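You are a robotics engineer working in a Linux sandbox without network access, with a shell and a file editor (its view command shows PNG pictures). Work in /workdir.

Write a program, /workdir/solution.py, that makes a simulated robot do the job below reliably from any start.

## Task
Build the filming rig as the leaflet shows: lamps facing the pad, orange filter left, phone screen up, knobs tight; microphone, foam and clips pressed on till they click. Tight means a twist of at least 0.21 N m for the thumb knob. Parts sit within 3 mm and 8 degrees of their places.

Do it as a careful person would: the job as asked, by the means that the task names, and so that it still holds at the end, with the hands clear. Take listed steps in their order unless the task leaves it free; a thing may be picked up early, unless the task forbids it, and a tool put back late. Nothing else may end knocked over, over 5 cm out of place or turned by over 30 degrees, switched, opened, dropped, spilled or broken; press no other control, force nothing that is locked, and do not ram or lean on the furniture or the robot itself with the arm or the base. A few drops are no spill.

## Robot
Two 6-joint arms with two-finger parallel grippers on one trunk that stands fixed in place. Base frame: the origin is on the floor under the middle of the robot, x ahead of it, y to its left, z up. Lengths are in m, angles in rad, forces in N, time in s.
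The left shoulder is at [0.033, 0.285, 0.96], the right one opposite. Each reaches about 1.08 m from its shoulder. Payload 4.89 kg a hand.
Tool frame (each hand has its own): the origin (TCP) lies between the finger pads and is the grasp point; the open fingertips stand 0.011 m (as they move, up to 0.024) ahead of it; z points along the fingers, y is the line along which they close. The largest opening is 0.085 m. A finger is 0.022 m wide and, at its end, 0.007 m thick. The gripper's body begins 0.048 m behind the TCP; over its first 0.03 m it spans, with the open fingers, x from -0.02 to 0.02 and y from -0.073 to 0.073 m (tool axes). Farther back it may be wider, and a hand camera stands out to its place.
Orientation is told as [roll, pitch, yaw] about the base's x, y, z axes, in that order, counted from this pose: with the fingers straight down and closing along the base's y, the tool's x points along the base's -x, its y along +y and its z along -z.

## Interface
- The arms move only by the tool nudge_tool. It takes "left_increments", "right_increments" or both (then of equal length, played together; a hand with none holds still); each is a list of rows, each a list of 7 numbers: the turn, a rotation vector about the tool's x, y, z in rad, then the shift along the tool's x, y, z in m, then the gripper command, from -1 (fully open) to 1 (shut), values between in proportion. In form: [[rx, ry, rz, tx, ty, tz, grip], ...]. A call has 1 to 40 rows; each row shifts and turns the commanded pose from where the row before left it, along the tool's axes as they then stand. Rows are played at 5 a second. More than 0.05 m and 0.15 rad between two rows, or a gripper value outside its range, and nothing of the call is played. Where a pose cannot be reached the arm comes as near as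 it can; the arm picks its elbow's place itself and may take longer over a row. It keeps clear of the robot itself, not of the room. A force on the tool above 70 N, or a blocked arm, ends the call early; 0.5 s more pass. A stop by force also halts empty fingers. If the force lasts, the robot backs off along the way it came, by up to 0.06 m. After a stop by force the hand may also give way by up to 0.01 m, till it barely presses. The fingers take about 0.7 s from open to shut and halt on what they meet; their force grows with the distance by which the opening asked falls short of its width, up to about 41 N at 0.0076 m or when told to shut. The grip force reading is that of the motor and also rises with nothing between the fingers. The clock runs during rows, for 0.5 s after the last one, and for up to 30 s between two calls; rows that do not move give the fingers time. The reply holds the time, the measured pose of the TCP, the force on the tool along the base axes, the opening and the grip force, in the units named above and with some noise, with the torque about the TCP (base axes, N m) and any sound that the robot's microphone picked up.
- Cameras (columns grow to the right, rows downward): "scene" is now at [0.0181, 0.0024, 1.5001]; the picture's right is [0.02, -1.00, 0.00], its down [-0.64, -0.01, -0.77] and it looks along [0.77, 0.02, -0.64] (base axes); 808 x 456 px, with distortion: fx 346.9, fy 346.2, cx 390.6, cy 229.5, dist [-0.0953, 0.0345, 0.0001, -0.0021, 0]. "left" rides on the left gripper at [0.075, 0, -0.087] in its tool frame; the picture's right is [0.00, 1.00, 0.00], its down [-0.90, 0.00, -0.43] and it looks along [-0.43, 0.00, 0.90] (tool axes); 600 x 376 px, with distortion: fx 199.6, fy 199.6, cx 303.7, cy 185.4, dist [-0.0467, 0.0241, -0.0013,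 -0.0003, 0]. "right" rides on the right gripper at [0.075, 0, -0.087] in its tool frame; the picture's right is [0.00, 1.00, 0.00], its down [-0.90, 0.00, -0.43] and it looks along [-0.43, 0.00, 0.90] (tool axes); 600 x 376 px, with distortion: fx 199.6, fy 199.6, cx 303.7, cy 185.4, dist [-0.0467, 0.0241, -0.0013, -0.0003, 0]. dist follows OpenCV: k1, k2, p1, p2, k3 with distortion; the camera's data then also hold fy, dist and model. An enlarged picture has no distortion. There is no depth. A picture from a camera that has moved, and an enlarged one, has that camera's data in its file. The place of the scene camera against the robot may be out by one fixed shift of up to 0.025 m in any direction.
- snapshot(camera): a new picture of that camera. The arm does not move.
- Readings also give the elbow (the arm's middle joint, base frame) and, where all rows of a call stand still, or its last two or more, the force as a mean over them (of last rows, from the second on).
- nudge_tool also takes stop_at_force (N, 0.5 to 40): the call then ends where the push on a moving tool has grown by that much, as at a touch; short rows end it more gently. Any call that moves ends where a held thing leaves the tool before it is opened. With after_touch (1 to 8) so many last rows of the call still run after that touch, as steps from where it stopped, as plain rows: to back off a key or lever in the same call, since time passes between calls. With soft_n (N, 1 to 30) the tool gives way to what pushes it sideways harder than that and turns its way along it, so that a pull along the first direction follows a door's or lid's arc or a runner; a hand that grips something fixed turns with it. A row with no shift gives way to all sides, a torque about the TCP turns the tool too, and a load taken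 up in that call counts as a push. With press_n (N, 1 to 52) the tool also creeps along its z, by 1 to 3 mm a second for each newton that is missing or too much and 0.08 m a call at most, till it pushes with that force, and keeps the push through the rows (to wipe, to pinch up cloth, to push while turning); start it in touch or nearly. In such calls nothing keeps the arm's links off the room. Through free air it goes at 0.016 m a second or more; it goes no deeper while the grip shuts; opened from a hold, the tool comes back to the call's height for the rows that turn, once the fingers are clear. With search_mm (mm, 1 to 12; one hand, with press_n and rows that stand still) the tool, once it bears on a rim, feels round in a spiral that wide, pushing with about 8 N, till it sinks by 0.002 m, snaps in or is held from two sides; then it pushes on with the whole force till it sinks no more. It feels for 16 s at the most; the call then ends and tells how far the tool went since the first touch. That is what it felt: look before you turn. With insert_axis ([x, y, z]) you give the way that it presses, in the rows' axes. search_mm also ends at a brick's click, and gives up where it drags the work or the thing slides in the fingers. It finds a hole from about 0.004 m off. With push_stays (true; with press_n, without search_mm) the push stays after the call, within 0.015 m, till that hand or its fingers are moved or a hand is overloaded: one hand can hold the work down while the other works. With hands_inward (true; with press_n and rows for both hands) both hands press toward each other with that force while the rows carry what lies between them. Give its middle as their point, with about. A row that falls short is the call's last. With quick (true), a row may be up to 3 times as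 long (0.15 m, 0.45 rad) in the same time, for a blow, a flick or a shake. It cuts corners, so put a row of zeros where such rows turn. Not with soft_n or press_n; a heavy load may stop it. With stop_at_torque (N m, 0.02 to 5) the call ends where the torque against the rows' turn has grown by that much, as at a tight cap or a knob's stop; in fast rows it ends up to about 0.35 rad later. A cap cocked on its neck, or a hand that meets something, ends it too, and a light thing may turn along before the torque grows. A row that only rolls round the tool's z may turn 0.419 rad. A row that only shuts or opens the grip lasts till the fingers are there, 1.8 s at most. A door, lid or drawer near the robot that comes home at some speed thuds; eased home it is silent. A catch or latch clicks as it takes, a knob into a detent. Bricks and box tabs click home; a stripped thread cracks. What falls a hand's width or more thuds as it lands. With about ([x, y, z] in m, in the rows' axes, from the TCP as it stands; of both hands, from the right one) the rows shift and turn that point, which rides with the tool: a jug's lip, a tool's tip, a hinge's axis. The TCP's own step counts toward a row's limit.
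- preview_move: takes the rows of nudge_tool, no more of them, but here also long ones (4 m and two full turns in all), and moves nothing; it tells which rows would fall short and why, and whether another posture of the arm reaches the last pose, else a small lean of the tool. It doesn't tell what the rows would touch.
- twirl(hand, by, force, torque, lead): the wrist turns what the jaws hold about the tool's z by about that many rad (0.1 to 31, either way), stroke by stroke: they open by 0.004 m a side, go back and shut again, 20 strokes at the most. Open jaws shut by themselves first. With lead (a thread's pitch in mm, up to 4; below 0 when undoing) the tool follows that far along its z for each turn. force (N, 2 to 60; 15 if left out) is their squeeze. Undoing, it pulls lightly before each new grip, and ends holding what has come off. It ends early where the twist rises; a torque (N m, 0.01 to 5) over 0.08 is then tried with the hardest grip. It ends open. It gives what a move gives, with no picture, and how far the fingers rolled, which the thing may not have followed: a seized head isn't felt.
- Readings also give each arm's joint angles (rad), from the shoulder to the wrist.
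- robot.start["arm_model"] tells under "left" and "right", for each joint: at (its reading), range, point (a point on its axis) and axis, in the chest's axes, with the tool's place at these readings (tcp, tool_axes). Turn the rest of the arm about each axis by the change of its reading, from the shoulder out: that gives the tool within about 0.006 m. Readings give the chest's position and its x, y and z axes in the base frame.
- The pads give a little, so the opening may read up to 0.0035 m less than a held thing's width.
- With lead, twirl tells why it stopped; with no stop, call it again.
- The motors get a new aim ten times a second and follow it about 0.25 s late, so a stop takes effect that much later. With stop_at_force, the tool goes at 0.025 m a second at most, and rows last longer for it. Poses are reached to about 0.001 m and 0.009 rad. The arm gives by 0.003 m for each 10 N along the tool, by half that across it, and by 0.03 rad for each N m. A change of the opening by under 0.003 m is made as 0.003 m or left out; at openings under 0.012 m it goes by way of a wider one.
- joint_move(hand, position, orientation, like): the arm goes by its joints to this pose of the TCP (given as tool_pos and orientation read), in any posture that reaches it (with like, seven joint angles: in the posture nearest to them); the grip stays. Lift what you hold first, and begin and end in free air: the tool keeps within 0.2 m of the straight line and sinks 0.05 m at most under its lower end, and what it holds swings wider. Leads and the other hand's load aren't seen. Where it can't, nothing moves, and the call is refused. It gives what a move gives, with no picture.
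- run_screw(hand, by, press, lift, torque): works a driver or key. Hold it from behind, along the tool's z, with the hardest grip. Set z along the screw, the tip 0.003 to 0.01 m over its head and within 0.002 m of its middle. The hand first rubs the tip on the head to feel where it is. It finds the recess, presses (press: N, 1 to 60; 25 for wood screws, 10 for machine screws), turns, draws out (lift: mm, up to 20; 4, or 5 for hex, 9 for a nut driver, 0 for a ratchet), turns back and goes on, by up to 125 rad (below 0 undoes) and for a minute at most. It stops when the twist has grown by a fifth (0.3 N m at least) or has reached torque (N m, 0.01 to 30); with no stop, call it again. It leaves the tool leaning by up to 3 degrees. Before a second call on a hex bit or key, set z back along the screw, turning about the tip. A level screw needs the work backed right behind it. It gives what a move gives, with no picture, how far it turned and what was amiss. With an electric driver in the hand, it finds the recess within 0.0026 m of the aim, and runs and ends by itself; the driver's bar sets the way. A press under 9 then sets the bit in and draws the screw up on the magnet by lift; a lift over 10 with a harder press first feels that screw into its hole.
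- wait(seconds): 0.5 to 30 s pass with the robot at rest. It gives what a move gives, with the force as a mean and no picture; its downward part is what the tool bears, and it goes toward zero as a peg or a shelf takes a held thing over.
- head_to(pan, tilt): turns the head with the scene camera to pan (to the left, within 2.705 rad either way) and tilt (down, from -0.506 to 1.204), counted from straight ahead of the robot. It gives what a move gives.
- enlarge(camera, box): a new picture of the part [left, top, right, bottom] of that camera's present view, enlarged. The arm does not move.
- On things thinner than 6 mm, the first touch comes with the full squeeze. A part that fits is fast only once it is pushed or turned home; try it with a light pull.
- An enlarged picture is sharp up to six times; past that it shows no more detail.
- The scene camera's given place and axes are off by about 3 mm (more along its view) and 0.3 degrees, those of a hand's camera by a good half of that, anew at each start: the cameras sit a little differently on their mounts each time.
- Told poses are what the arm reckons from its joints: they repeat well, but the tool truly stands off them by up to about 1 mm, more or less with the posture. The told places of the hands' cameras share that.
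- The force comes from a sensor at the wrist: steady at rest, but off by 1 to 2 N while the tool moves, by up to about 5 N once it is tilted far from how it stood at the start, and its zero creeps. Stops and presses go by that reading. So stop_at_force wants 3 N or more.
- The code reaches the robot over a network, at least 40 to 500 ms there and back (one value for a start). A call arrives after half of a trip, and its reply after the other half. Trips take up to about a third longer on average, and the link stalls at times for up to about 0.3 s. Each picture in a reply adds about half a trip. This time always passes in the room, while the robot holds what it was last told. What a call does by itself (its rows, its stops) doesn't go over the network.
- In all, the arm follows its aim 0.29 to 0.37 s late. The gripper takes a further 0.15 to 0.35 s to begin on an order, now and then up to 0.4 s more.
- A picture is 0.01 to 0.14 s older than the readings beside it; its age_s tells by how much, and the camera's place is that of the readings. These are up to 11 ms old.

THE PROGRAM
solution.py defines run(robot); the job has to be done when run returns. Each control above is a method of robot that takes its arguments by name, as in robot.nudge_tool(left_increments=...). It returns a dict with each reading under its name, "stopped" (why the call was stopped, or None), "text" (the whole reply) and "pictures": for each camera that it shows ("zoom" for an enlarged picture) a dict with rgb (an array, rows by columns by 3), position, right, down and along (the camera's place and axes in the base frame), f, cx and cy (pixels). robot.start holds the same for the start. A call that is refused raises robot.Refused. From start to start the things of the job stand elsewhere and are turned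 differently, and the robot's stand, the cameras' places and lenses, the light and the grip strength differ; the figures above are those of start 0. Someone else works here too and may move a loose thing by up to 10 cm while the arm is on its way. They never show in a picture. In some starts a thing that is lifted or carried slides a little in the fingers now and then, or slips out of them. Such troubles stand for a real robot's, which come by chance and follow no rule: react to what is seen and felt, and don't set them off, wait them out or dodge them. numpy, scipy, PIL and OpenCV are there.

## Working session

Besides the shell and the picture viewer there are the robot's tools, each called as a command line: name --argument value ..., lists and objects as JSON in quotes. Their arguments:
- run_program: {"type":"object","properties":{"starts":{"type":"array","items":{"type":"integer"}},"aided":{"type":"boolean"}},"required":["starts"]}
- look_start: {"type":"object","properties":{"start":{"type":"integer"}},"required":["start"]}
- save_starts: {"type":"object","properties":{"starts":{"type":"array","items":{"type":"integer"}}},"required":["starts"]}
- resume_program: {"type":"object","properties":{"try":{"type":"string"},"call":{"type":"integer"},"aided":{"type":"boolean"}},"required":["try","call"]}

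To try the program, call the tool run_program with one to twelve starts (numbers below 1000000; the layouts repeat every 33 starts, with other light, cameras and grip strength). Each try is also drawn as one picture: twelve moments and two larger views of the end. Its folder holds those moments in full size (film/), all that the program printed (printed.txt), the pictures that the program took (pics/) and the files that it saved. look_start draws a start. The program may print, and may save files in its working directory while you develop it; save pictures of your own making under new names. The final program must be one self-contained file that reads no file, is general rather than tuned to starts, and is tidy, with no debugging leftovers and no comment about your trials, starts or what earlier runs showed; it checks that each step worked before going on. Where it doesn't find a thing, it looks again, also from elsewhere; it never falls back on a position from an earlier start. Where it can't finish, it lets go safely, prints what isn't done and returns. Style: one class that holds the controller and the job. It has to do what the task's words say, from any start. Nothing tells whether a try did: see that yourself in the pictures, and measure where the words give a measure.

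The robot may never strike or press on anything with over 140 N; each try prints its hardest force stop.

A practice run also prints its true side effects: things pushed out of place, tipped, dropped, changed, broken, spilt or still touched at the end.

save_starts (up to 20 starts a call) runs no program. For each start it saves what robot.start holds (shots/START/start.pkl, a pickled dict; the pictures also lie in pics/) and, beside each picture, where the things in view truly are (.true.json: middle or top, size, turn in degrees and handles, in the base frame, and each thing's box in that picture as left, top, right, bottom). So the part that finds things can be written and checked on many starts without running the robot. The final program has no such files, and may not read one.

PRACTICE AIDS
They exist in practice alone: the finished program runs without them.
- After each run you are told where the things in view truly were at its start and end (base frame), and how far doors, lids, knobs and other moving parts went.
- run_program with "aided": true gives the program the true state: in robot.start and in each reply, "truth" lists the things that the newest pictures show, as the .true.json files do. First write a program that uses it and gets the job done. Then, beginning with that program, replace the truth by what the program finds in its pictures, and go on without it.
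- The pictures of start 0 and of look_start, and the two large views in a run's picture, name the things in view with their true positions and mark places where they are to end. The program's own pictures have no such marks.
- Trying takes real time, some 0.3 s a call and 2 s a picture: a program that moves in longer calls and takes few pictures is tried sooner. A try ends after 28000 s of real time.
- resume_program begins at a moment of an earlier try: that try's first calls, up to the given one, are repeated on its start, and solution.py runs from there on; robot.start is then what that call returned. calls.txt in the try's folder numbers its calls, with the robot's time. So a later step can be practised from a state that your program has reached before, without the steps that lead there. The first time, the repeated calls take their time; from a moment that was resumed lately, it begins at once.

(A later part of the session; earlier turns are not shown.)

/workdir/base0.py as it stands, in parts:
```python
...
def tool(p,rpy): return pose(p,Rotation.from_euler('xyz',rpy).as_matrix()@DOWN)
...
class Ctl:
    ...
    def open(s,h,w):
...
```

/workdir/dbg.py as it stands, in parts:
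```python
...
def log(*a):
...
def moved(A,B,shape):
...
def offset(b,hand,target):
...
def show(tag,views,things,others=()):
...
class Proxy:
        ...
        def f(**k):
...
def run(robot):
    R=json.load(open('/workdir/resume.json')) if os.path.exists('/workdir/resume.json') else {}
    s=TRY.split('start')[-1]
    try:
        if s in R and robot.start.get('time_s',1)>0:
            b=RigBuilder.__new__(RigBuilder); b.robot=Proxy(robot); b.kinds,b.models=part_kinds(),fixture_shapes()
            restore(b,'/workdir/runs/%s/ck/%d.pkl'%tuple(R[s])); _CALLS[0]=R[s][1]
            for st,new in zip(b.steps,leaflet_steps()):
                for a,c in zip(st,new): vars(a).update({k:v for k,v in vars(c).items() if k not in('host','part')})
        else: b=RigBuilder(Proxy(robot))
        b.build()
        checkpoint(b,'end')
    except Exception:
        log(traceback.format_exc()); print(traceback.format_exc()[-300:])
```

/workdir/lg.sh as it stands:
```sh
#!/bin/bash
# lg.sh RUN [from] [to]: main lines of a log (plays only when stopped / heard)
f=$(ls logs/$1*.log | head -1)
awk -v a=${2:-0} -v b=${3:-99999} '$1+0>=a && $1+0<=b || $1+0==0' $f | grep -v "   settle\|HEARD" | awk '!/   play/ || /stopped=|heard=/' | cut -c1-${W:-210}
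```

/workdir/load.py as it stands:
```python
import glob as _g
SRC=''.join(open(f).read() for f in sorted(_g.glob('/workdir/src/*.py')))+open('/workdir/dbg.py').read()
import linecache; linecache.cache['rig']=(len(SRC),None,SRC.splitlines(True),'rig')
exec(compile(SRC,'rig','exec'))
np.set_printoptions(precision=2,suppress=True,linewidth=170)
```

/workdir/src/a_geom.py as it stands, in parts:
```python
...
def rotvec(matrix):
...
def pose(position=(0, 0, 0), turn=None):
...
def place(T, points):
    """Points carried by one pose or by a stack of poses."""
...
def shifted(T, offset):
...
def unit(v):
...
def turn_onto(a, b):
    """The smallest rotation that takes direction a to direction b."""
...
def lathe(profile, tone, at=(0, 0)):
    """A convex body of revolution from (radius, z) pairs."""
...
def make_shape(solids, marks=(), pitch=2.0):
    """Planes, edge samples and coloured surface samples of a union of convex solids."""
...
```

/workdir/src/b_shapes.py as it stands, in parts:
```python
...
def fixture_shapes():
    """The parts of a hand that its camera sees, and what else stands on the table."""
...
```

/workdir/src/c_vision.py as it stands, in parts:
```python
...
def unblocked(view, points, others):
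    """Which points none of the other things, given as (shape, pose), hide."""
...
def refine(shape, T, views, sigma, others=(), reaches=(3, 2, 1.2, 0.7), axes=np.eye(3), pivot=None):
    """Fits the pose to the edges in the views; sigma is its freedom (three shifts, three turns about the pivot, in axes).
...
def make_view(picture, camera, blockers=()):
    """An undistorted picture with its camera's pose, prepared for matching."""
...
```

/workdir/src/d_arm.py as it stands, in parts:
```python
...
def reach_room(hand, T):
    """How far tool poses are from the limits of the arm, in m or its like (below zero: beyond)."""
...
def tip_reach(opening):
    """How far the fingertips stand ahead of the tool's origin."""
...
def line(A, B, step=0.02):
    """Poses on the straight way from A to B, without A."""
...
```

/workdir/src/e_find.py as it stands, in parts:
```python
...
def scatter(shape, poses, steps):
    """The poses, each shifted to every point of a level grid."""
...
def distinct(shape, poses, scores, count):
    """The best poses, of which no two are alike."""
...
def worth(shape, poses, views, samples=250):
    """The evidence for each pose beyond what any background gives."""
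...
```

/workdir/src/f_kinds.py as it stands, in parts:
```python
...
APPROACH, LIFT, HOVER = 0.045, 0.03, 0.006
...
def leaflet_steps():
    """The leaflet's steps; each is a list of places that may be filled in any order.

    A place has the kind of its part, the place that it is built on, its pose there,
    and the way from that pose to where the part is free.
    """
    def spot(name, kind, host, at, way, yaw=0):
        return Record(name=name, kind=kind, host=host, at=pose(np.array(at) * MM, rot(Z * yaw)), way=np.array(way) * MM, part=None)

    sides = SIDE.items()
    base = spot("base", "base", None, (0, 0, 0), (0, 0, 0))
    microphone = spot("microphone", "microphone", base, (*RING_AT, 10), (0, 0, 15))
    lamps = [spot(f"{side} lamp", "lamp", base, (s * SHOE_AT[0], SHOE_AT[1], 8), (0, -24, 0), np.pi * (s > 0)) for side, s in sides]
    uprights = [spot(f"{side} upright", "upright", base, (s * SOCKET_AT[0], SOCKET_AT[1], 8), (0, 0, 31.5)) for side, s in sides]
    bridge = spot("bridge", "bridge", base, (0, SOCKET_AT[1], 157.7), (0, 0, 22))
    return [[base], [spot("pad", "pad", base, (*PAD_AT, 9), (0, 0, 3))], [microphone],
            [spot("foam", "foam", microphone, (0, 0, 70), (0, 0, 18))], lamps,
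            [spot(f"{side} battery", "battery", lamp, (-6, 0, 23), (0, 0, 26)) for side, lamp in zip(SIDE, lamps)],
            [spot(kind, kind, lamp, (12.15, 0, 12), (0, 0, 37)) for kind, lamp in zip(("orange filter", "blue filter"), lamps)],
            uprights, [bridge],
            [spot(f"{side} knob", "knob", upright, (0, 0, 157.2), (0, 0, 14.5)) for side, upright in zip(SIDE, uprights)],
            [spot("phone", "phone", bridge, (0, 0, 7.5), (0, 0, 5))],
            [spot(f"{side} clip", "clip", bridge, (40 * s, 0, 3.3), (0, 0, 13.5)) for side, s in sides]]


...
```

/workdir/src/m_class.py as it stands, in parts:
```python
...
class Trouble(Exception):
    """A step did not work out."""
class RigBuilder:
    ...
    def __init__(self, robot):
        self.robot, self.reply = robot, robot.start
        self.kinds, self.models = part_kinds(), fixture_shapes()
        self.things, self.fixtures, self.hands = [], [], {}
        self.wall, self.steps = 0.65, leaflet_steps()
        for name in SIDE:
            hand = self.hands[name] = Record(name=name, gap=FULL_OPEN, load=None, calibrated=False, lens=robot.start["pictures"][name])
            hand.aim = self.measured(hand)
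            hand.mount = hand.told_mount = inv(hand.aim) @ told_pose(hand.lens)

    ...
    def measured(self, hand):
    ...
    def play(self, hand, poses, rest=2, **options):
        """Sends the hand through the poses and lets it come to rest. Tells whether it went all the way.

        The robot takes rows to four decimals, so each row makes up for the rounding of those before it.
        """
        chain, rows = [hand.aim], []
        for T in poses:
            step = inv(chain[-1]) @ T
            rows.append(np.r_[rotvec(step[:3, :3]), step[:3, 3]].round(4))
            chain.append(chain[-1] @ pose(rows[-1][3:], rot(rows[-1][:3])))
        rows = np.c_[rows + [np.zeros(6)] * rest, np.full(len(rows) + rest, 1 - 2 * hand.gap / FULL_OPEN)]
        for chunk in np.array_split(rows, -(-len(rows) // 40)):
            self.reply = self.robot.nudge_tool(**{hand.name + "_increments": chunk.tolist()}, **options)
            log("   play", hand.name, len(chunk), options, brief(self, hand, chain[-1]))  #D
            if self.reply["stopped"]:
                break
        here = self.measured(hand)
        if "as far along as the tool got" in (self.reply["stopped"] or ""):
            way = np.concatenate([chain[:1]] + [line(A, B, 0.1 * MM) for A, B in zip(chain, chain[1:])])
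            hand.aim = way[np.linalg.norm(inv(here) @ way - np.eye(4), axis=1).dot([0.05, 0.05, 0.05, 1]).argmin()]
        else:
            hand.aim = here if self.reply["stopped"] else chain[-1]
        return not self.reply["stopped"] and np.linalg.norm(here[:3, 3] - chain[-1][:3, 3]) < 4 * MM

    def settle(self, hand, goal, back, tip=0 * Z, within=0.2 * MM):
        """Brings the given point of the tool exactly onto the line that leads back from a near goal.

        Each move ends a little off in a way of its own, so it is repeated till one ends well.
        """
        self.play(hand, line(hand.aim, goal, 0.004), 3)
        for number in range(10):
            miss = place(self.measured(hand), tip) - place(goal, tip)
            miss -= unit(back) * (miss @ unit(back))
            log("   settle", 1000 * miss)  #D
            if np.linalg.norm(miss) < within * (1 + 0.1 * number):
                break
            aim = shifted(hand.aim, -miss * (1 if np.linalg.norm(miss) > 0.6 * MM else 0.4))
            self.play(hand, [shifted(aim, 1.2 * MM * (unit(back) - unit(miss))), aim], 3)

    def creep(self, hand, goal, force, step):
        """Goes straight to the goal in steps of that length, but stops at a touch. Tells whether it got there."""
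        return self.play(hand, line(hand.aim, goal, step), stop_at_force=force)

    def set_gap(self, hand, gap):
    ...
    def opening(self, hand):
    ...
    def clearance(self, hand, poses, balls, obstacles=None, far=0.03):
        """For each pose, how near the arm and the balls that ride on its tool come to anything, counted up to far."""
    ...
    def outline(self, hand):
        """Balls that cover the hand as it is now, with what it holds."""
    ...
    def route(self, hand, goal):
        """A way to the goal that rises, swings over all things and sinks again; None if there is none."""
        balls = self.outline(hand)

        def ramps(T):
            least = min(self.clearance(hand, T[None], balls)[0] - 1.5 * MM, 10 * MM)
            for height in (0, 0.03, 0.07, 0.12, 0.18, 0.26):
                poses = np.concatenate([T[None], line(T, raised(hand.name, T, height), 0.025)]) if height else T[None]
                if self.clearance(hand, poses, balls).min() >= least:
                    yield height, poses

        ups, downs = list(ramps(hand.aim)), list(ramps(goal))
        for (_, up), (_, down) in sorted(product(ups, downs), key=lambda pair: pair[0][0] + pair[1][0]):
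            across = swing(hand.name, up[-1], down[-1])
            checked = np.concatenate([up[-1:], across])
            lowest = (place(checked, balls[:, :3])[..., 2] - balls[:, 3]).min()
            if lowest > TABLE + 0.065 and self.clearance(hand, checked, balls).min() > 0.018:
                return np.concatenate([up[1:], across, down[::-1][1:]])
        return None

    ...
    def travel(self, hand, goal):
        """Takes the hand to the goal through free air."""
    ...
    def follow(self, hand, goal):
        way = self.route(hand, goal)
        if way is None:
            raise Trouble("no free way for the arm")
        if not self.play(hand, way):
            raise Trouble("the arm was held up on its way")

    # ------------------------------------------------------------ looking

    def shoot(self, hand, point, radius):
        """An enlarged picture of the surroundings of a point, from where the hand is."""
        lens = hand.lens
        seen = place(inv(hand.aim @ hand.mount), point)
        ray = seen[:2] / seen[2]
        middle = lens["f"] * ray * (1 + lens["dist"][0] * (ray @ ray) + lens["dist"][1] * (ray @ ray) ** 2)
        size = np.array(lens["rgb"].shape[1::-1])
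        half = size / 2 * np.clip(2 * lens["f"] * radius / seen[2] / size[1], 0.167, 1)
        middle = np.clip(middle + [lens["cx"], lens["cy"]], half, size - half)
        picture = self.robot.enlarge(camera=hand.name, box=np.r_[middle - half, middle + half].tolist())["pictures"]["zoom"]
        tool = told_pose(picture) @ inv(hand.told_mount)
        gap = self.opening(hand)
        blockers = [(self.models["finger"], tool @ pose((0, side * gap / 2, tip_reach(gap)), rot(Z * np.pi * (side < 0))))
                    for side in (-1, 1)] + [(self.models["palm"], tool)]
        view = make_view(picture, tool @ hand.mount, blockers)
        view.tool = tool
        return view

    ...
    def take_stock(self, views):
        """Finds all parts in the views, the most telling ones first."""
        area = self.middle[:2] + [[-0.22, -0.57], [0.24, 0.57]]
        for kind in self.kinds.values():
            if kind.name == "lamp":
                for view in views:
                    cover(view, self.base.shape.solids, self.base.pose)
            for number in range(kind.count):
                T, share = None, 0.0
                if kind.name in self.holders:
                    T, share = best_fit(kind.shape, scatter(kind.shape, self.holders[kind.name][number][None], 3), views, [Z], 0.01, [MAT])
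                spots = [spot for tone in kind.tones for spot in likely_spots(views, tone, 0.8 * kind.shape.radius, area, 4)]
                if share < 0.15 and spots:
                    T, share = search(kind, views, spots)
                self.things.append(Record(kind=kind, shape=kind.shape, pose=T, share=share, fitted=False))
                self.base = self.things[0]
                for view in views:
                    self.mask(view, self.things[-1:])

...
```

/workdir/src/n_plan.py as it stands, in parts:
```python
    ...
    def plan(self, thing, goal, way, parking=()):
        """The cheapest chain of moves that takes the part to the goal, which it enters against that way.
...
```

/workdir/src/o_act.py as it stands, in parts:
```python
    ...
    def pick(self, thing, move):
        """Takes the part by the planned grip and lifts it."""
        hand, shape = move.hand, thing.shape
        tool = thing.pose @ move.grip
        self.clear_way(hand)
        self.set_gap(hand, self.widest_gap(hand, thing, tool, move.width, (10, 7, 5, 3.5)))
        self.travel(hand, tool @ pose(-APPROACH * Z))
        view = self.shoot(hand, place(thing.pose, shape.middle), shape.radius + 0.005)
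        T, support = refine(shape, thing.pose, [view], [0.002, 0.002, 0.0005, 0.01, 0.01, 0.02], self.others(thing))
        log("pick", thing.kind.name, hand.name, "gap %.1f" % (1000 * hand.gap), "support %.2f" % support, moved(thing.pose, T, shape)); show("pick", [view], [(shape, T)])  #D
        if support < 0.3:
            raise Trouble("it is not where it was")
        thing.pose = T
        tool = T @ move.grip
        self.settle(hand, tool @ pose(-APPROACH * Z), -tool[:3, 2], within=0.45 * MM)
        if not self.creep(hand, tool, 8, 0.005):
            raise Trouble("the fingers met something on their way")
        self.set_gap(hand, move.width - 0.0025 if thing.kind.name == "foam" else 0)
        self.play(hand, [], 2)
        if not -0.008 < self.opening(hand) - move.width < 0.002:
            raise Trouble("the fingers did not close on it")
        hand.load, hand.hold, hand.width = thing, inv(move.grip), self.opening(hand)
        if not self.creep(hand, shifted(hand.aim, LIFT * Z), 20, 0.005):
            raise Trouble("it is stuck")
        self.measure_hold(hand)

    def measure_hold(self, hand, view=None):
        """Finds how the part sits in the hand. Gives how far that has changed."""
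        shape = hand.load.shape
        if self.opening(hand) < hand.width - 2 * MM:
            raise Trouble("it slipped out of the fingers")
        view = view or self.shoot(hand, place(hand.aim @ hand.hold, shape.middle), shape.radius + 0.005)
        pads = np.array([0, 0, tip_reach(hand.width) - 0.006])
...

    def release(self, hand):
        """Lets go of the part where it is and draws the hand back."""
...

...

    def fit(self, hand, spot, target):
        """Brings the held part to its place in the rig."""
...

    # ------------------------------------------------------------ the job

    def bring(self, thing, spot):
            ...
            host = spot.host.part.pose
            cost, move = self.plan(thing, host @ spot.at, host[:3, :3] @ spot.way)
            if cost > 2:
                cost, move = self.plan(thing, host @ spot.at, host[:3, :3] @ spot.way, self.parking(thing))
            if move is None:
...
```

```bash
cd /workdir && cat >> dev.py <<'E'

def load_ov(f,models=None):
    """views, poses of an overlay pickle"""
    import pickle,cv2,load
    vs,Ts=pickle.load(open(f,'rb')); out=[]
    for v in vs:
        bl=[] if models is None else [(models[n],T) for n,T in zip(('finger','finger','palm'),v['blockers'])]
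        w=load.make_view(dict(rgb=cv2.imdecode(v['rgb'],1),f=v['f'],cx=v['centre'][0]+.5,cy=v['centre'][1]+.5),v['pose'],bl); w.tool=v['tool']; out.append(w)
    return out,Ts
E
cat > tmp/foam.py <<'E'
import sys; sys.path.insert(0,'/workdir')
from load import *
from dev import load_ov
M=fixture_shapes()
import load
os.makedirs('/workdir/tmp/start',exist_ok=True); os.chdir('/workdir/tmp/start'); load.TRY='start'
n=0
for run,pk,hd,op in (('014','0095','0102',25.2),('016','0095','0102',27.2)):
    (v0,),(T0,)=load_ov(f'/workdir/runs/{run}_start15/ov/{pk}_pick.pkl',M)
    (v,),_=load_ov(f'/workdir/runs/{run}_start15/ov/{hd}_hold.pkl',M)
    h=inv(v0.tool@pose(APPROACH*Z))@T0; h=pose(h[:3,3],np.diag([1,-1,-1.]))
    for sy,sx in ((op/30,1),(op/30,1.04),((op-1)/30,1),((op-1)/30,1.04),((op+1)/30,1)):
        p,t=lathe([(15, 0), (15, 24), (12, 30), (6, 34)], "red"); sh=make_shape([(p*[sx,sy,1],t)])
        T,s=refine(sh,v.tool@h,[v],[.0015,.0005,.0015,.012,.04,.012],(),(2.5,1.5,1,.6,.4),v.tool[:3,:3])
        print(run,round(sy*30,1),sx,round(s,2),moved(h,inv(v.tool)@T,sh),h[:3,3]*1000)
        if sx==1 and sy==op/30: show('f%d'%n,[v],[(sh,T)]); n+=1
E
python tmp/foam.py; python mont.py tmp/a.png 2 1.4 tmp/start/ov/0000_f*.jpg
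```

```text
014 25.2 1 1.0 d [ 0.8 -0.1 -0.2] r [-0.   0.4 -0. ] [ 5.78  0.15 29.17]
014 25.2 1.04 0.9 d [ 0.8 -0.1  0.2] r [-0.  -0.2 -0. ] [ 5.78  0.15 29.17]
014 24.2 1 0.67 d [ 0.7  0.2 -0. ] r [-0.   0.3  0. ] [ 5.78  0.15 29.17]
014 24.2 1.04 0.56 d [0.2 0.2 0.1] r [ 0.  -0.1  0. ] [ 5.78  0.15 29.17]
014 26.2 1 1.0 d [ 0.4 -0.1  0.6] r [-0.  -0.1  0. ] [ 5.78  0.15 29.17]
016 27.2 1 1.0 d [1.5 0.4 0.5] r [-0.   0.5  0. ] [ 5.9  -0.57 29.43]
016 27.2 1.04 0.8 d [0.9 0.3 1.2] r [-0.  -0.3  0. ] [ 5.9  -0.57 29.43]
016 26.2 1 0.59 d [ 1.4 -0.1  0.6] r [ 0.1  0.5 -0. ] [ 5.9  -0.57 29.43]
016 26.2 1.04 0.58 d [ 1.  -0.1  0.2] r [ 0.1  0.5 -0. ] [ 5.9  -0.57 29.43]
016 28.2 1 0.8 d [1.5 0.3 0.7] r [-0.1  0.5  0. ] [ 5.9  -0.57 29.43]
```

View /workdir/tmp/a.png

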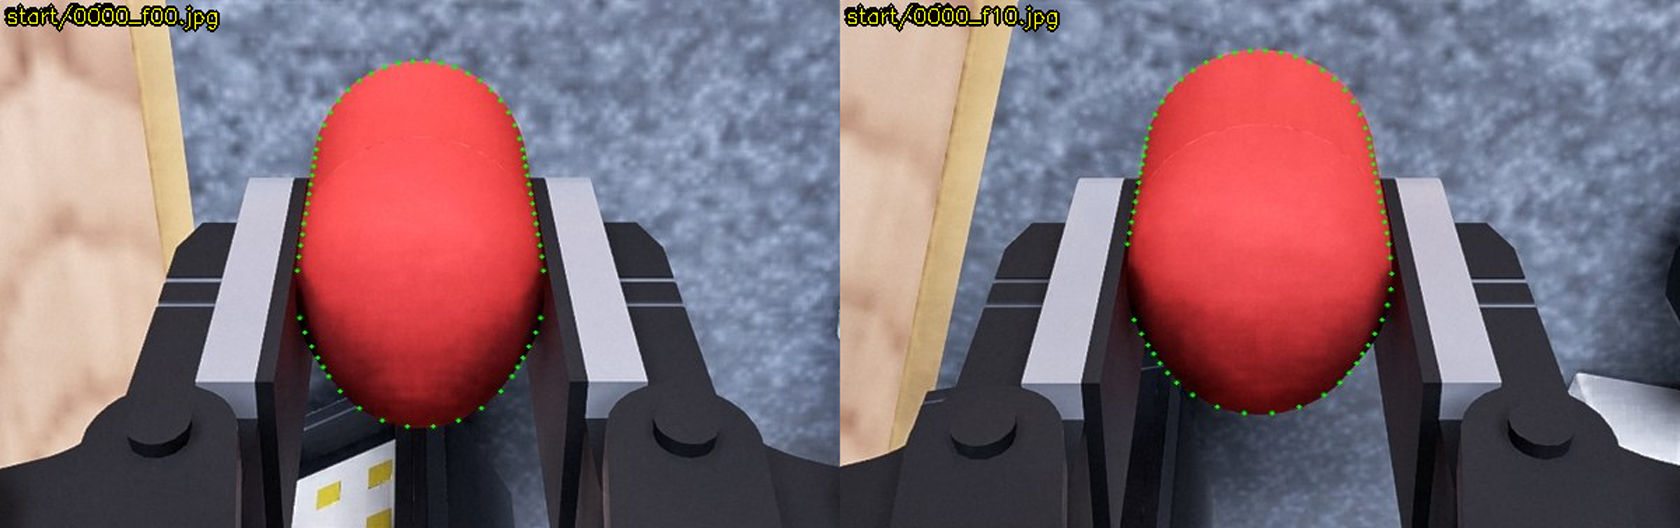

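```bash
cd /workdir && python - <<'E'
s=open('src/m_class.py').read()
old=s[s.index("    def settle("):s.index("    def creep(")]
new='''    def reckon(self, hand):
        """In free air, takes up what the aim has strayed from the arm beyond the arm's own scatter."""
        here = self.measured(hand)
        shift, turn = here[:3, 3] - hand.aim[:3, 3], rotvec(here[:3, :3] @ hand.aim[:3, :3].T)
        hand.aim = pose(here[:3, 3] - np.clip(shift, -0.4 * MM, 0.4 * MM), rot(-np.clip(turn, -0.004, 0.004)) @ here[:3, :3])

    def settle(self, hand, goal, back, tip=0 * Z, within=0.2 * MM):
        """Brings the given point of the tool exactly onto the line that leads back from a near goal.

        Each move ends a little off in a way of its own, so it is repeated till one ends well.
        """
        self.play(hand, line(hand.aim, goal, 0.004), 3)
        self.reckon(hand)
        for number in range(10):
            miss = place(self.measured(hand), tip) - place(goal, tip)
            miss -= unit(back) * (miss @ unit(back))
            log("   settle", 1000 * miss)  #D
            if np.linalg.norm(miss) < within * (1 + 0.1 * number):
                break
            hand.aim = shifted(hand.aim, miss * (0.4 if number else 0.2))
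            self.play(hand, [shifted(goal, 1.2 * MM * (unit(back) - unit(miss))), goal], 3)

'''
s=s.replace(old,new)
s=s.replace('''        balls = self.outline(hand)

        def ramps(T):''','''        balls = self.outline(hand)
        if np.abs(inv(hand.aim) @ goal - np.eye(4)).max() < 0.2:
            straight = np.concatenate([hand.aim[None], line(hand.aim, goal, 0.005)])
            gaps = self.clearance(hand, straight, balls)
            if gaps.min() > min(gaps[0], gaps[-1], 8 * MM) - MM and reach_room(hand.name, straight).min() > 0:
                return line(hand.aim, goal, 0.015)

        def ramps(T):''')
s=s.replace('''        if not self.play(hand, way):
            raise Trouble("the arm was held up on its way")
''','''        self.play(hand, way)
        if self.reply["stopped"] or np.linalg.norm(self.measured(hand)[:3, 3] - goal[:3, 3]) > 0.015:
            raise Trouble("the arm was held up on its way")
        self.reckon(hand)
''')
s=s.replace('''            self.reply = self.robot.nudge_tool(**{hand.name + "_increments": chunk.tolist()}, **options)
''','''            self.reply = self.robot.nudge_tool(**{hand.name + "_increments": chunk.tolist()}, **options)
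            self.clicks += any(sound in str(self.reply.get("heard")) for sound in ("click", "snap"))
''')
s=s.replace("self.wall, self.steps = 0.65, leaflet_steps()","self.wall, self.steps, self.clicks = 0.65, leaflet_steps(), 0")
old=s[s.index("        gap = self.opening(hand)\n        blockers"):s.index("        view.tool = tool")]
s=s.replace(old,'''        view = make_view(picture, tool @ hand.mount, self.blockers(hand, tool))
''')
s=s.replace('''    def shoot(self, hand, point, radius):''','''    def blockers(self, hand, tool):
        """The parts of the hand that are in its camera's way."""
        gap = self.opening(hand)
        return [(self.models["finger"], tool @ pose((0, side * gap / 2, tip_reach(gap)), rot(Z * np.pi * (side < 0))))
                for side in (-1, 1)] + [(self.models["palm"], tool)]

    def shoot(self, hand, point, radius):''')
s=s.replace("share=share, fitted=False","share=share, fitted=False, host=None")
open('src/m_class.py','w').write(s)

s=open('src/f_kinds.py').read()
s=s.replace("(-6, 0, 23), (0, 0, 26)","(-6, 0, 26), (0, 0, 23)")
open('src/f_kinds.py','w').write(s)

s=open('src/o_act.py').read()
old=s[s.index("    def measure_hold("):s.index("    def release(")]
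new='''    def measure_hold(self, hand):
        """Finds how the part sits in the hand, which is in free air."""
        shape = hand.load.shape
        if self.opening(hand) < hand.width - 2 * MM:
            raise Trouble("it slipped out of the fingers")
        if hand.load.kind.name == "foam":
            across = hand.hold[1, :3]
            shape = make_shape([(shape.corners + np.outer(shape.corners @ across, across) * (self.opening(hand) / 0.03 - 1), "red")])
        view = self.shoot(hand, place(hand.aim @ hand.hold, shape.middle), shape.radius + 0.005)
        pads = np.array([0, 0, tip_reach(hand.width) - 0.006])
        slides = [pose(pads + [x, 0, z], rot(turn * Y)) @ pose(-pads) @ hand.hold
                  for x, z in product(np.arange(-4, 5) * 2.5 * MM, repeat=2) for turn in np.arange(-6, 7) * 0.05]
        guesses = view.tool @ np.array(slides)
        guesses = [view.tool @ hand.hold, *distinct(shape, guesses, worth(shape, guesses, [view]), 2)]
        fits = [refine(shape, T, [view], [0.0015, 0.0005, 0.0015, 0.012, 0.04, 0.012], (), (2.5, 1.5, 1, 0.6, 0.4),
                       view.tool[:3, :3], place(inv(T) @ view.tool, pads)) for T in guesses]
        T, support = fits[np.argmax([fit[1] + 0.06 * (k == 0) for k, fit in enumerate(fits)])]
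        log("hold", np.array([f[1] for f in fits]), moved(hand.hold, inv(view.tool) @ T, shape), "open %.1f" % (1000 * self.opening(hand))); show("hold", [view], [(shape, T)])  #D
        hand.hold = inv(view.tool) @ T

'''
s=s.replace(old,new)
old=s[s.index("    def fit("):s.index("    # ------------------------------------------------------------ the job")]
new='''    # ------------------------------------------------------------ fitting

    def relocate(self, thing, T):
        """Notes a new pose of a part, which what is built on it shares."""
        for other in self.things:
            if other.host is thing:
                self.relocate(other, T @ inv(thing.pose) @ other.pose)
        thing.pose = T

    def peek(self, hand, tool, host, point):
        """Looks past the held part at that point of the host from two sides, with the tool turned as given and near there."""
        edge = place(host.pose, host.shape.edge)
        edge = edge[np.argsort(np.linalg.norm(edge - point, axis=1))[:150:3]]
        around = (point - place(tool @ hand.hold, hand.load.shape.middle)) * [1, 1, 0]
        offsets = np.array(list(product(*[np.arange(-3, 4) * 0.018] * 2, (0.012, 0.03, 0.055))))
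        poses = shifted(np.tile(tool, (len(offsets), 1, 1)), around + offsets)
        poses = poses[reach_room(hand.name, poses) > 0.002]
        poses = poses[self.clearance(hand, poses, self.outline(hand)) > 7 * MM]
        others, scores = self.others(host), np.zeros(len(poses))
        for k, T in enumerate(poses):
            view = Record(pose=T @ hand.mount, blockers=self.blockers(hand, T) + [(hand.load.shape, T @ hand.hold)])
            seen = place(inv(view.pose), edge)
            shown = unblocked(view, edge, others) & (np.abs(seen[:, :2]) < seen[:, 2:] * [1.0, 0.72]).all(1)
            scores[k] = shown.mean() - 3 * np.linalg.norm(seen.mean(0)) - 2 * np.linalg.norm(T[:3, 3] - tool[:3, 3] - around)
        views = []
        while len(views) < 2 and np.isfinite(scores).any():
            T = poses[scores.argmax()]
            scores[np.linalg.norm((poses - T)[:, :2, 3], axis=1) < 0.05] = -np.inf
            self.travel(hand, T)
            views.append(self.shoot(hand, point, 0.05))
            views[-1].blockers.append((hand.load.shape, views[-1].tool @ hand.hold))
        T, support = refine(host.shape, host.pose, views, [0.002, 0.002, 0.001, 0.006, 0.006, 0.01], others,
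                            (3, 2, 1.2, 0.7, 0.5), pivot=place(inv(host.pose), point))
        log("host", host.kind.name, "support %.2f" % support, "d", 1000 * (place(T @ inv(host.pose), point) - point), "r", np.degrees(rotvec(T[:3, :3] @ host.pose[:3, :3].T)), "lean", np.degrees(T[:2, 2])); show("host", views, [(host.shape, T)], others)  #D
        self.relocate(host, T)

    def seat(self, spot):
        """Where the part of that place is to end."""
        T = spot.host.part.pose @ spot.at
        if spot.kind == "bridge":
            left, right = (place(post.part.pose, 0.17 * Z) for post in spot.posts)
            T = pose([*(left + right)[:2] / 2, T[2, 3]], turn_onto(T[:3, 0], (right - left) * [1, 1, 0]) @ T[:3, :3])
        return T

    def fit(self, hand, spot, target):
        """Brings the held part to its place in the rig."""
        thing, host = hand.load, spot.host.part
        like = inv(self.seat(spot)) @ target
        way = host.pose[:3, :3] @ spot.way
        hover = shifted(target, way + HOVER * Z) @ inv(hand.hold)
        if spot.kind == "bridge":
            for post in spot.posts:
                self.peek(hand, hover, post.part, place(post.part.pose, 0.16 * Z))
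        else:
            self.peek(hand, hover, host, target[:3, 3] + way * (spot.kind != "lamp"))
        target, way = self.seat(spot) @ like, host.pose[:3, :3] @ spot.way
        self.travel(hand, shifted(target, way + HOVER * Z) @ inv(hand.hold))
        self.measure_hold(hand)
        tool = target @ inv(hand.hold)
        self.settle(hand, shifted(tool, way + HOVER * Z), Z, hand.hold[:3, 3])
        if thing.kind.name == "lamp":
            self.creep(hand, shifted(hand.aim, -(HOVER + 3 * MM) * Z), 4, MM)
            log("touch", offset(self, hand, target))  #D
            tool[2, 3] = hand.aim[2, 3] - 0.3 * MM
            self.play(hand, [shifted(tool, way)], 3)
            log("touch", offset(self, hand, target))  #D
        self.creep(hand, shifted(tool, -unit(way) * 0.012), 6 + 2 * (spot.kind == "lamp"), 1.3 * MM)
        self.play(hand, [], 3)
        log("IN", offset(self, hand, target))  #D
        if thing.kind.name in ("microphone", "foam", "clip"):
            self.set_gap(hand, 0)
            self.creep(hand, shifted(tool, -unit(way) * 0.008), 25, MM)
            self.play(hand, [], 3)
            log("PRESSED", offset(self, hand, target))  #D
        if thing.kind.name == "knob":
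            for _ in range(3):
                self.reply = self.robot.twirl(hand=hand.name, by=30, force=15, torque=0.3, lead=1.25)
                log("twirl", self.reply["text"])  #D
                hand.aim = self.measured(hand)
                log("TWIRLED", offset(self, hand, target))  #D
                break
        self.release(hand)
        view = self.shoot(hand, place(target, thing.shape.middle), thing.shape.radius + 0.02)
        H, host_support = refine(host.shape, host.pose, [view], [0.001, 0.001, 0.0007, 0.004, 0.004, 0.01],
                                 self.others(host), (2, 1.2, 0.7, 0.5), pivot=(spot.at[:3, 3] + spot.way))
        T, support = refine(thing.shape, thing.pose, [view], [0.001, 0.001, 0.002, 0.02, 0.02, 0.02], self.others(thing), (3, 2, 1.2, 0.7, 0.5))
        log("RESULT", spot.name, "%.2f %.2f" % (host_support, support), moved(spot.at @ like, inv(H) @ T, thing.shape), "host", moved(host.pose, H, host.shape)); show("result", [view], [(thing.shape, T), (host.shape, H)])  #D
        thing.pose, thing.fitted, thing.host, spot.part = host.pose @ inv(H) @ T, True, host, thing

'''
s=s.replace(old,new)
s=s.replace('''            cost, move = self.plan(thing, host @ spot.at, host[:3, :3] @ spot.way)
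''','''            cost, move = self.plan(thing, self.seat(spot), host[:3, :3] @ spot.way)
''').replace("self.plan(thing, host @ spot.at, host[:3, :3] @ spot.way, self.parking","self.plan(thing, self.seat(spot), host[:3, :3] @ spot.way, self.parking")
s=s.replace("move.width - 0.0025 if","move.width - 0.005 if")
open('src/o_act.py','w').write(s)
s=open('src/f_kinds.py').read()
s=s.replace('''(0, 0, 22))
''','''(0, 0, 22))
    bridge.posts = uprights
''')
open('src/f_kinds.py','w').write(s)
s=open('dbg.py').read()
s=s.replace("if k not in('host','part')})","if k not in('host','part','posts')})\n            b.steps[8][0].posts=b.steps[7]; b.clicks=0\n            for t in b.things: t.host=getattr(t,'host',b.base if t.fitted and t is not b.base else None)")
open('dbg.py','w').write(s)
E
python -c "import load"
```

```text
(no output)
```

resume_program --try "012_start15" --call 87

```text
start 15: the program ran to its end; ended at 1454 s after 458 calls; force stops 0; side effects: none; picture: runs/017_start15/film.png
truly, at the start (base frame, m): rig base middle [0.798, 0.137, 0.76], turned 175.0 degrees; linen stage pad middle [0.862, 0.456, 0.754], turned -84.0 degrees; shoe lamp middle [0.648, 0.325, 0.772], turned 147.0 degrees; lamp battery middle [0.635, 0.435, 0.767], turned 135.0 degrees; orange lamp filter middle [0.74, 0.431, 0.774], turned -86.0 degrees; rig upright middle [0.9, 0.356, 0.834], turned -86.0 degrees; shoe lamp middle [0.67, -0.128, 0.772], turned 121.0 degrees; lamp battery middle [0.76, -0.096, 0.767], turned -83.0 degrees; blue lamp filter middle [0.76, -0.141, 0.774], turned -87.0 degrees; rig upright middle [0.91, -0.047, 0.834], turned -87.0 degrees; phone bridge middle [0.705, 0.538, 0.754], turned -173.0 degrees; phone middle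 [0.751, -0.246, 0.76], turned 3.0 degrees; microphone middle [0.911, -0.237, 0.792], turned -87.0 degrees; foam windshield middle [0.676, -0.057, 0.765], turned 135.0 degrees; thumb knob middle [0.734, 0.342, 0.757], turned 34.0 degrees; phone clip middle [0.807, 0.331, 0.753], turned -18.0 degrees
truly, at the end (base frame, m): rig base middle [0.798, 0.137, 0.76], turned 175.0 degrees; linen stage pad middle [0.798, 0.147, 0.756], turned -5.0 degrees; shoe lamp middle [0.717, 0.194, 0.774], turned -5.0 degrees; lamp battery middle [0.712, 0.194, 0.794], turned -5.0 degrees; orange lamp filter middle [0.874, 0.18, 0.788], turned -5.0 degrees; rig upright middle [0.686, 0.116, 0.836], turned 85.0 degrees; shoe lamp middle [0.886, 0.179, 0.774], turned 175.0 degrees; lamp battery middle [0.892, 0.178, 0.794], turned -5.0 degrees; blue lamp filter middle [0.729, 0.192, 0.788], turned 175.0 degrees; phone bridge middle [0.796, 0.107, 0.906], turned 175.0 degrees; phone middle [0.796, 0.107, 0.912], turned 175.0 degrees; microphone middle [0.737, 0.078, 0.794], turned 92.0 degrees; foam windshield middle [0.737, 0.078, 0.837], turned -21.0 degrees; thumb knob middle [0.686, 0.116, 0.922], turned -28.0 degrees; phone clip middle [0.756, 0.11, 0.913], turned 175.0 degrees; thumb knob middle [0.905, 0.097, 0.922], turned -1.0 degrees
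```

```bash
cd /workdir && W=190 ./lg.sh 017 | grep -v "^left_\|^right_\|^chest\|^head\|^time\|inspect\|PLAN\|^left j\|^right j" | sed 's/stopped=stopped in row//; s/(left hand)//;s/(right hand)//; s/stop_at_force//'
```

```text
  87     0 ==== checkpoint foam real 4 cpu 5
  95   249 pick foam left gap 50.0 support 1.00 d [ 0.2 -1.4  0. ] r [0. 0. 0.]
 101   261 hold [0.98 0.87 0.97] d [1.1 0.  0.2] r [-0.  -0.2  0. ] open 25.2
 105   274 host microphone support 0.94 d [-0.11 -1.27 -0.17] r [-0.02  0.03 -0.  ] lean [0.05 1.44]
 107   278 hold [1.   0.78 0.81] d [ 0.   0.  -0.2] r [-0.  -0.2 -0. ] open 29.6
 109   285    play left 30 {'': 6} miss [ 0.7  0.8 12.1] [-0.1 -0.2 -0.2] F [ 0.1 -0.1  1.8] open 29.6  23 : FORCE heard=snap
 110   287 IN off [-0.7 -0.3  0.1] r [-0.   0.4 -0.1] F [ 2.  -0.2  0.3]
 113   294 PRESSED off [-0.9  0.1 -0.2] r [ 0.4  0.1 -0.1] F [-0.   2.  15.6]
 117   300 RESULT foam 0.99 1.00 d [-0.2 -0.4 -0.8] r [-0.   0.  -0.1] host d [ 0.1  0.  -0. ] r [ 0. -0.  0.]
 117   300 ==== checkpoint right lamp real 48 cpu 7
 124   318 pick lamp left gap 59.7 support 0.99 d [-0.1 -0.4  0.2] r [-0.1 -0.2 -0.1]
 130   330 hold [0.96 0.96 0.36] d [ 0.  -0.   0.2] r [-0.1  0.3  0.1] open 40.1
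 134   341 host base support 0.75 d [ 0.83 -1.19  0.17] r [ 0.06  0.01 -0.25] lean [-0.01 -0.07]
 136   344 hold [0.96 0.96 0.3 ] d [-0.  -0.   0.2] r [-0.1 -0.5 -0.1] open 40.1
 141   355    play left 12 {'': 4} miss [0.3 0.1 3.6] [-0.1  0.2 -0.1] F [ 0.2 -0.3  0.9] open 40.1  9 : FORCE
 141   355 touch off [ 0.1 24.   0.6] r [-0.1  0.2 -0.1] F [ 0.2 -0.3  0.9]
 142   357 touch off [ 0.1 23.9  0.6] r [-0.1  0.2 -0.1] F [-0.  -0.2  0.7]
 143   363    play left 30 {'': 8} miss [ 1.4 11.1  0.2] [ 0.2  0.1 -0. ] F [0.2 2.7 0.5] open 40.1  24 : FORCE
 144   364 IN off [ 0.4 -0.6  0.6] r [ 0.2  0.1 -0. ] F [0.2 2.2 0.3]
 148   370 RESULT right lamp 0.70 1.00 d [-0.3  0.4  0.7] r [-0.1  0.1  0. ] host d [ 0.1  0.1 -0.2] r [-0. -0.  0.]
 148   370 ==== checkpoint left lamp real 92 cpu 11
 157   402 pick lamp left gap 59.7 support 0.92 d [ 0.1 -0.6 -0.4] r [ 0.  -0.1 -0.1]
 163   414 hold [0.97 0.97 0.57] d [0.1 0.  0.9] r [-0.   0.4  0. ] open 40.1
 167   423 host base support 0.95 d [0.05 0.38 0.08] r [-0.04  0.05  0.09] lean [ 0.04 -0.03]
 169   426 hold [0.97 0.97 0.53] d [-0.  -0.   0.1] r [-0.   0.3  0. ] open 40.1
 174   437    play left 12 {'': 4} miss [0.6 0.1 3.4] [-0.2 -0.2  0.1] F [-0.2  0.3  1.4] open 40.1  11 : FORCE
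 174   437 touch off [ -0.7 -24.1   0.4] r [0.1 0.2 0.1] F [-0.2  0.3  1.4]
 175   439 touch off [ -0.7 -24.1   0.4] r [0.1 0.2 0.1] F [-0.1  0.2  0.9]
 176   445    play left 30 {'': 8} miss [ 1.3 11.3  0.3] [ 0.1 -0.2  0.1] F [-0.3  2.4  0.1] open 40.1  25 : FORCE
 177   447 IN off [-0.5  0.6  0.4] r [-0.   0.2  0.1] F [-0.3  2.   0.1]
 181   452 RESULT left lamp 0.95 0.99 d [-0.5  0.2  0.5] r [ 0.1 -0.1  0. ] host d [ 0.1 -0.3 -0. ] r [-0.  0. -0.]
 181   452 ==== checkpoint right battery real 137 cpu 14
 188   467 pick battery left gap 30.8 support 0.99 d [-0.3 -0.   0. ] r [ 0.  -0.  -0.1]
 194   479 hold [0.97 0.97 0.61] d [-0.1 -0.  -0.5] r [ 0. -0. -0.] open 10.9
 198   489 host lamp support 0.91 d [-0.05 -0.75 -0.32] r [-0.03  0.07 -0.18] lean [-0.04 -0.11]
 200   492 hold [1.   1.   0.88] d [ 0.2 -0.1 -0.4] r [-0.   0.1 -0. ] open 10.9
 204   505    play left 34 {'': 6} miss [ 0.1  0.  11.1] [ 0.1 -0.1  0. ] F [-0.4  0.4  1.3] open 10.9  27 : FORCE
 205   506 IN off [ 0.2  0.1 -0.8] r [ 0.1 -0.1  0. ] F [-0.2  0.4  1. ]
 209   512 RESULT right battery 0.95 1.00 d [ 0.1 -0.   0. ] r [ 0.1 -0.2 -0.2] host d [ 0.1 -0.1 -0. ] r [-0.  0.  0.]
 209   512 ==== checkpoint left battery real 168 cpu 16
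 218   543 pick battery left gap 30.8 support 1.00 d [-0.4 -0.9  0. ] r [ 0.   0.  -0.1]
 224   555 hold [0.99 0.73 0.99] d [0.3 0.2 0.2] r [-0.2 -0.1  0. ] open 11.2
 228   563 host lamp support 0.97 d [-0.79 -0.58  0.7 ] r [-0.06  0.   -0.06] lean [0.15 0.09]
 230   566 hold [0.93 0.93 0.81] d [ 0.1 -0.  -0.1] r [-0.1  0.  -0. ] open 10.9
 234   579    play left 34 {'': 6} miss [ 0.4 -0.5 11.5] [ 0.2  0.1 -0. ] F [-0.4  0.2  1.3] open 10.9  28 : FORCE
 235   580 IN off [-0.4  0.3 -0.4] r [-0.2 -0.1  0. ] F [-0.2  0.2  1.1]
 239   586 RESULT left battery 0.97 0.98 d [ 0.   0.6 -0.1] r [-0.2  0.2  0.1] host d [-0.2  0.1 -0.1] r [-0.   0.  -0.2]
 239   586 ==== checkpoint blue filter real 201 cpu 18
 248   619 pick blue filter left gap 23.1 support 1.00 d [-0.2 -0.7 -0. ] r [ 0.   0.  -0.1]
 254   631 hold [1.   1.   0.85] d [-0.1 -0.1 -0.1] r [ 0.   0.2 -0. ] open 3.1
 258   639 host lamp support 0.93 d [ 0.22 -0.15  0.3 ] r [0.09 0.04 0.08] lean [ 0.  -0.2]
 260   643 hold [1.   1.   0.92] d [0. 0. 0.] r [ 0. -0.  0.] open 3.1
 263   655    play left 22 {'': 6} miss [ 0.5  0.1 12.3] [-0.  -0.1  0.1] F [0.1 0.1 1.6] open 3.1  16 : FORCE
 264   656 IN off [-0.3  0.1  0.1] r [ 0.  -0.1  0.1] F [0.4 0.4 0.8]
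 268   662 RESULT blue filter 0.95 1.00 d [-0.4 -0.2  0.3] r [0.  0.1 0.3] host d [0.2 0.1 0. ] r [ 0. -0. -0.]
 268   662 ==== checkpoint orange filter real 238 cpu 21
 275   676 pick orange filter left gap 23.1 support 1.00 d [-0.5  0.1 -0. ] r [-0.1  0.  -0. ]
 283   691 hold [1.   0.96 0.92] d [ 0.4 -0.   0.2] r [-0.1  0.3 -0. ] open 3.1
 287   700 host lamp support 0.94 d [-0.25 -0.13 -0.03] r [-0.08  0.01 -0.17] lean [0.15 0.17]
 289   702 hold [0.97 0.97 0.94] d [ 0. -0.  0.] r [ 0.  -0.1 -0. ] open 3.1
 293   716    play left 22 {'': 6} miss [ 0.7  0.2 11.6] [ 0.2 -0.1 -0.2] F [-0.2 -0.4  1.5] open 3.1  15 : FORCE
 294   718 IN off [-0.9 -0.5 -0.4] r [-0.2  0.  -0.2] F [-0.  -0.1  0.9]
 298   724 RESULT orange filter 0.96 0.57 d [-0.5 -0.2 -0.6] r [-0.3  0.5 -0.6] host d [-0.5  0.1 -0.2] r [-0.  0. -0.]
 298   724 ==== checkpoint right upright real 269 cpu 23
 305   744 pick upright left gap 39.7 support 0.88 d [ 1.  -0.4  0. ] r [-0.   0.2 -0. ]
 312   758 hold [0.89 0.91 0.54] d [0.2 0.  0.5] r [0.2 0.3 0. ] open 20.1
 316   769 host base support 0.94 d [-0.42 -1.08  1.22] r [ 0.05 -0.21 -0.13] lean [-0.17 -0.08]
 318   772 hold [0.96 0.96 0.54] d [-0.3 -0.2  0.6] r [ 0.1  0.1 -0. ] open 20.1
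 323   787    play left 20 {'': 6} miss [ 0.5  0.6 11.2] [-0.1  0.  -0.1] F [0.4 0.8 1.1] open 20.1  14 : FORCE
 324   789 IN off [-0.5 -0.2 -0.9] r [ 0.1  0.3 -0.1] F [1.3 0.8 0.6]
 328   794 RESULT right upright 0.71 0.89 d [-0.7 -0.6 -0.5] r [0.4 0.1 0. ] host d [-0.4 -0.  -0.1] r [-0.  0.  0.]
 328   794 ==== checkpoint left upright real 305 cpu 25
 337   827 pick upright left gap 39.7 support 0.91 d [-1.2 -1.  -0.2] r [-0.1 -0.2 -0. ]
 343   838 hold [0.96 0.96 0.72] d [-0.  -0.   0.5] r [ 0.2 -0.2 -0.1] open 20.1
 347   845 host base support 0.94 d [-0.85  1.69 -0.87] r [ 0.07 -0.    0.09] lean [-0.17 -0.15]
 349   848 hold [0.97 0.97 0.6 ] d [-0.1  0.1  0.1] r [ 0.   0.1 -0. ] open 20.1
 355   865    play left 20 {'': 6} miss [ 0.2 -0.1 12.6] [-0.2 -0.1 -0.3] F [ 0.6 -0.3  0.6] open 20.1  13 : FORCE
 356   867 IN off [-0.6 -0.4  0.6] r [-0.1  0.2 -0.3] F [ 0.4 -0.3 -0.2]
 360   872 RESULT left upright 0.91 0.87 d [-0.3  0.2  0.9] r [ 0.3  0.  -0.3] host d [ 0.1  0.2 -0.1] r [-0. -0. -0.]
 360   872 ==== checkpoint bridge real 337 cpu 27
 367   891 pick bridge left gap 82.8 support 0.97 d [-0.1  0.4  0.2] r [-0.  -0.1 -0.1]
 374   905 hold [0.92 0.75 0.57] d [ 0.1  0.1 -0. ] r [0.1 0.1 0.1] open 62.9
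 378   914 host upright support 0.85 d [ 1.23 -0.08 -0.46] r [ 0.01 -0.    0.07] lean [-0.15  0.09]
 382   922 host upright support 0.91 d [ 1.21 -1.19  0.77] r [ 0.05  0.14 -0.08] lean [-0.12  0.18]
 384   925 hold [0.88 0.87 0.61] d [-0.2 -0.   0.1] r [0.1 0.1 0. ] open 62.9
 388   938    play left 33 {'': 6} miss [ 0.5 -0.4 12.9] [-0.  -0.  -0.1] F [-0.2 -0.2  0.1] open 62.9  25 : FORCE
 389   939 IN off [ 0.6 -0.4  1. ] r [-0.1 -0.1 -0.1] F [-0.   0.2  0.3]
 393   945 RESULT bridge 0.97 0.95 d [-2.   0.1  1.1] r [ 0.1 -0.3  0.2] host d [ 0.4 -0.2 -0.1] r [-0.  -0.1 -0.1]
 393   945 ==== checkpoint right knob real 367 cpu 31
 400   963 pick knob left gap 51.8 support 0.99 d [ 0.1 -1.   0. ] r [-0.  0. -0.]
 406   975 hold [0.96 0.96 0.56] d [-0.1 -0.   0.1] r [-0.1  0.2 -0. ] open 31.3
 410   987 host upright support 0.90 d [-0.85 -0.16 -0.03] r [-0.   -0.01  0.  ] lean [-0.13  0.18]
 412   990 hold [0.98 0.98 0.63] d [-0.  0. -0.] r [-0.1  0.1  0. ] open 31.3
 414   996    play left 28 {'': 6} miss [ 0.8  0.  19.8] [ 0.1 -0.3 -0.1] F [0.8 0.6 1.1] open 30.9  14 : FORCE
 415   998 IN off [-0.9 -0.   7.8] r [-0.1  0.2 -0.1] F [0.5 0.8 0.8]
 416  1058 twirl time_s: 1057.8
fingers rolled: 16.93
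strokes: 6
 416  1058 TWIRLED off [-5.8 -2.5  5.5] r [  0.2   1.  110.8] F [0.  0.1 0.4]
 420  1063 RESULT right knob 0.30 0.28 d [-5.4 -2.5  6.1] r [  0.3   1.1 110.8] host d [ 0.  -0.1  0. ] r [-0. -0.  0.]
 420  1063 ==== checkpoint left knob real 420 cpu 33
 429  1097 pick knob left gap 51.8 support 0.98 d [ 0.4 -2.  -0.1] r [ 0.   0.  -0.1]
 435  1109 hold [0.89 0.82 0.75] d [ 0.5 -0.   0.4] r [-0.1  0.4 -0. ] open 32.0
 439  1118 host upright support 0.79 d [ 0.26 -1.27 -0.28] r [-0. -0. -0.] lean [-0.15  0.09]
 441  1121 hold [0.84 0.84 0.48] d [ 0.1  0.  -0.1] r [-0.1 -0.2 -0. ] open 32.0
 445  1131    play left 28 {'': 6} miss [-0.2  0.3 18.7] [ 0.3  0.2 -0.2] F [0.1 0.8 1.1] open 32.0  16 : FORCE
 446  1133 IN off [-0.6  0.   6.7] r [-0.2  0.3 -0.1] F [0.  0.8 0.1]
 447  1206 twirl time_s: 1205.5
fingers rolled: 15.708
strokes: 6
 447  1206 TWIRLED off [-1.6 -9.2 11.3] r [ 0.1  0.1 -0.4] F [ 0.7 -0.4  1.2]
 451  1210 RESULT left knob 0.00 0.03 d [-1.7  9.2 11.3] r [-0.1 -0.1 -0.4] host d [0. 0. 0.] r [0. 0. 0.]
 451  1210 ==== checkpoint phone real 485 cpu 35
 459  1235 pick phone right gap 76.0 support 0.94 d [ 0.1 -0.4 -0.1] r [-0.1 -0.   0. ]
 466  1250 hold [0.94 0.88 0.65] d [ 0.2 -0.   0.2] r [ 0.1 -0.   0.1] open 56.1
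 470  1262 host bridge support 0.98 d [0.46 0.63 1.17] r [-0.04 -0.05 -0.  ] lean [ 0.09 -0.  ]
 472  1265 hold [0.99 0.88 0.77] d [-0.1  0.1  0.3] r [-0.1  0.2  0. ] open 56.1
 474  1271    play right 20 {'': 6} miss [-0.1  0.5 10.4] [-0.  -0.3 -0.2] F [-0.9  0.2 -0.2] open 56.1  15 : FORCE
 475  1273 IN off [-0.  -0.5 -1.5] r [-0.   0.3 -0.2] F [-1.   0.2 -0.6]
 479  1278 RESULT phone 0.94 1.00 d [ 0.2 -0.4 -1.6] r [ 0.1 -0.2  0.1] host d [ 0.1 -0.1  0. ] r [ 0.  -0.   0.1]
 479  1278 ==== checkpoint left clip real 513 cpu 37
 488  1313 pick clip left gap 85.0 support 0.86 d [-0.3 -0.7 -0. ] r [ 0.  -0.   0.2]
 494  1325 hold [0.91 0.78 0.6 ] d [-0.  -0.   0.7] r [ 0.1  1.8 -0.1] open 70.7
 498  1337 host bridge support 0.98 d [-0.18 -0.31 -0.92] r [ 0.01  0.01 -0.14] lean [ 0.1  -0.01]
 500  1340 hold [0.93 0.96 0.5 ] d [ 0.1 -0.1 -0. ] r [ 0.  -2.8  0. ] open 70.7
 503  1350    play left 27 {'': 6} miss [ 0.4 -0.2 13. ] [ 0.1  0.2 -0.2] F [-0.4  1.   1.6] open 70.7  20 : FORCE
 504  1351 IN off [-0.8 -0.5  0.9] r [ 0.1  0.2 -0.2] F [-0.2  0.9  1. ]
 506  1356    play left 12 {'': 25} miss [ 0.2 -0.3  7.4] [ 0.1  0.1 -0.2] F [-1.8  0.8 16.2] open 70.7 heard=snap
 507  1358 PRESSED off [ 0.2 -0.3 -0.6] r [ 0.1  0.1 -0.2] F [-1.8  0.6 16.3]
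 511  1364 RESULT left clip 0.93 1.00 d [ 0.3 -0.  -0.3] r [ 0.1  0.2 -0.2] host d [ 0.3 -0.1 -0.1] r [0. 0. 0.]
 511  1364 ==== checkpoint right clip real 547 cpu 39
 519  1388 pick clip right gap 85.0 support 0.78 d [ 0.5 -0.5  0. ] r [0. 0. 0.]
 526  1403 hold [0.84 0.89 0.63] d [-0.5 -0.1 -0.1] r [ 0.1  0.6 -0. ] open 70.7
 531  1420 host bridge support 0.97 d [0.46 0.27 0.38] r [-0.02 -0.01  0.2 ] lean [0.09 0.01]
 533  1423 hold [0.92 0.91 0.92] d [ 0.1 -0.  -0.3] r [ 0.   0.3 -0. ] open 70.7
 535  1430    play right 27 {'': 6} miss [-0.3  0.5 13.2] [-0.2 -0.4  0.1] F [-0.5  0.2 -0.2] open 70.7  19 : FORCE
 536  1431 IN off [-0.3  0.4  1.2] r [-0.2 -0.3  0. ] F [-0.5  0.  -0.5]
 539  1438 PRESSED off [-0.1  0.7  0.9] r [-0.  -0.4  0.1] F [-0.6 -0.4 13. ]
 543  1444 RESULT right clip 0.97 0.98 d [0.2 0.1 0.9] r [-0.1 -0.6  0.3] host d [ 0.2 -0.1  0.3] r [ 0.   0.  -0.1]
 545  1454 ==== checkpoint end real 583 cpu 42
```

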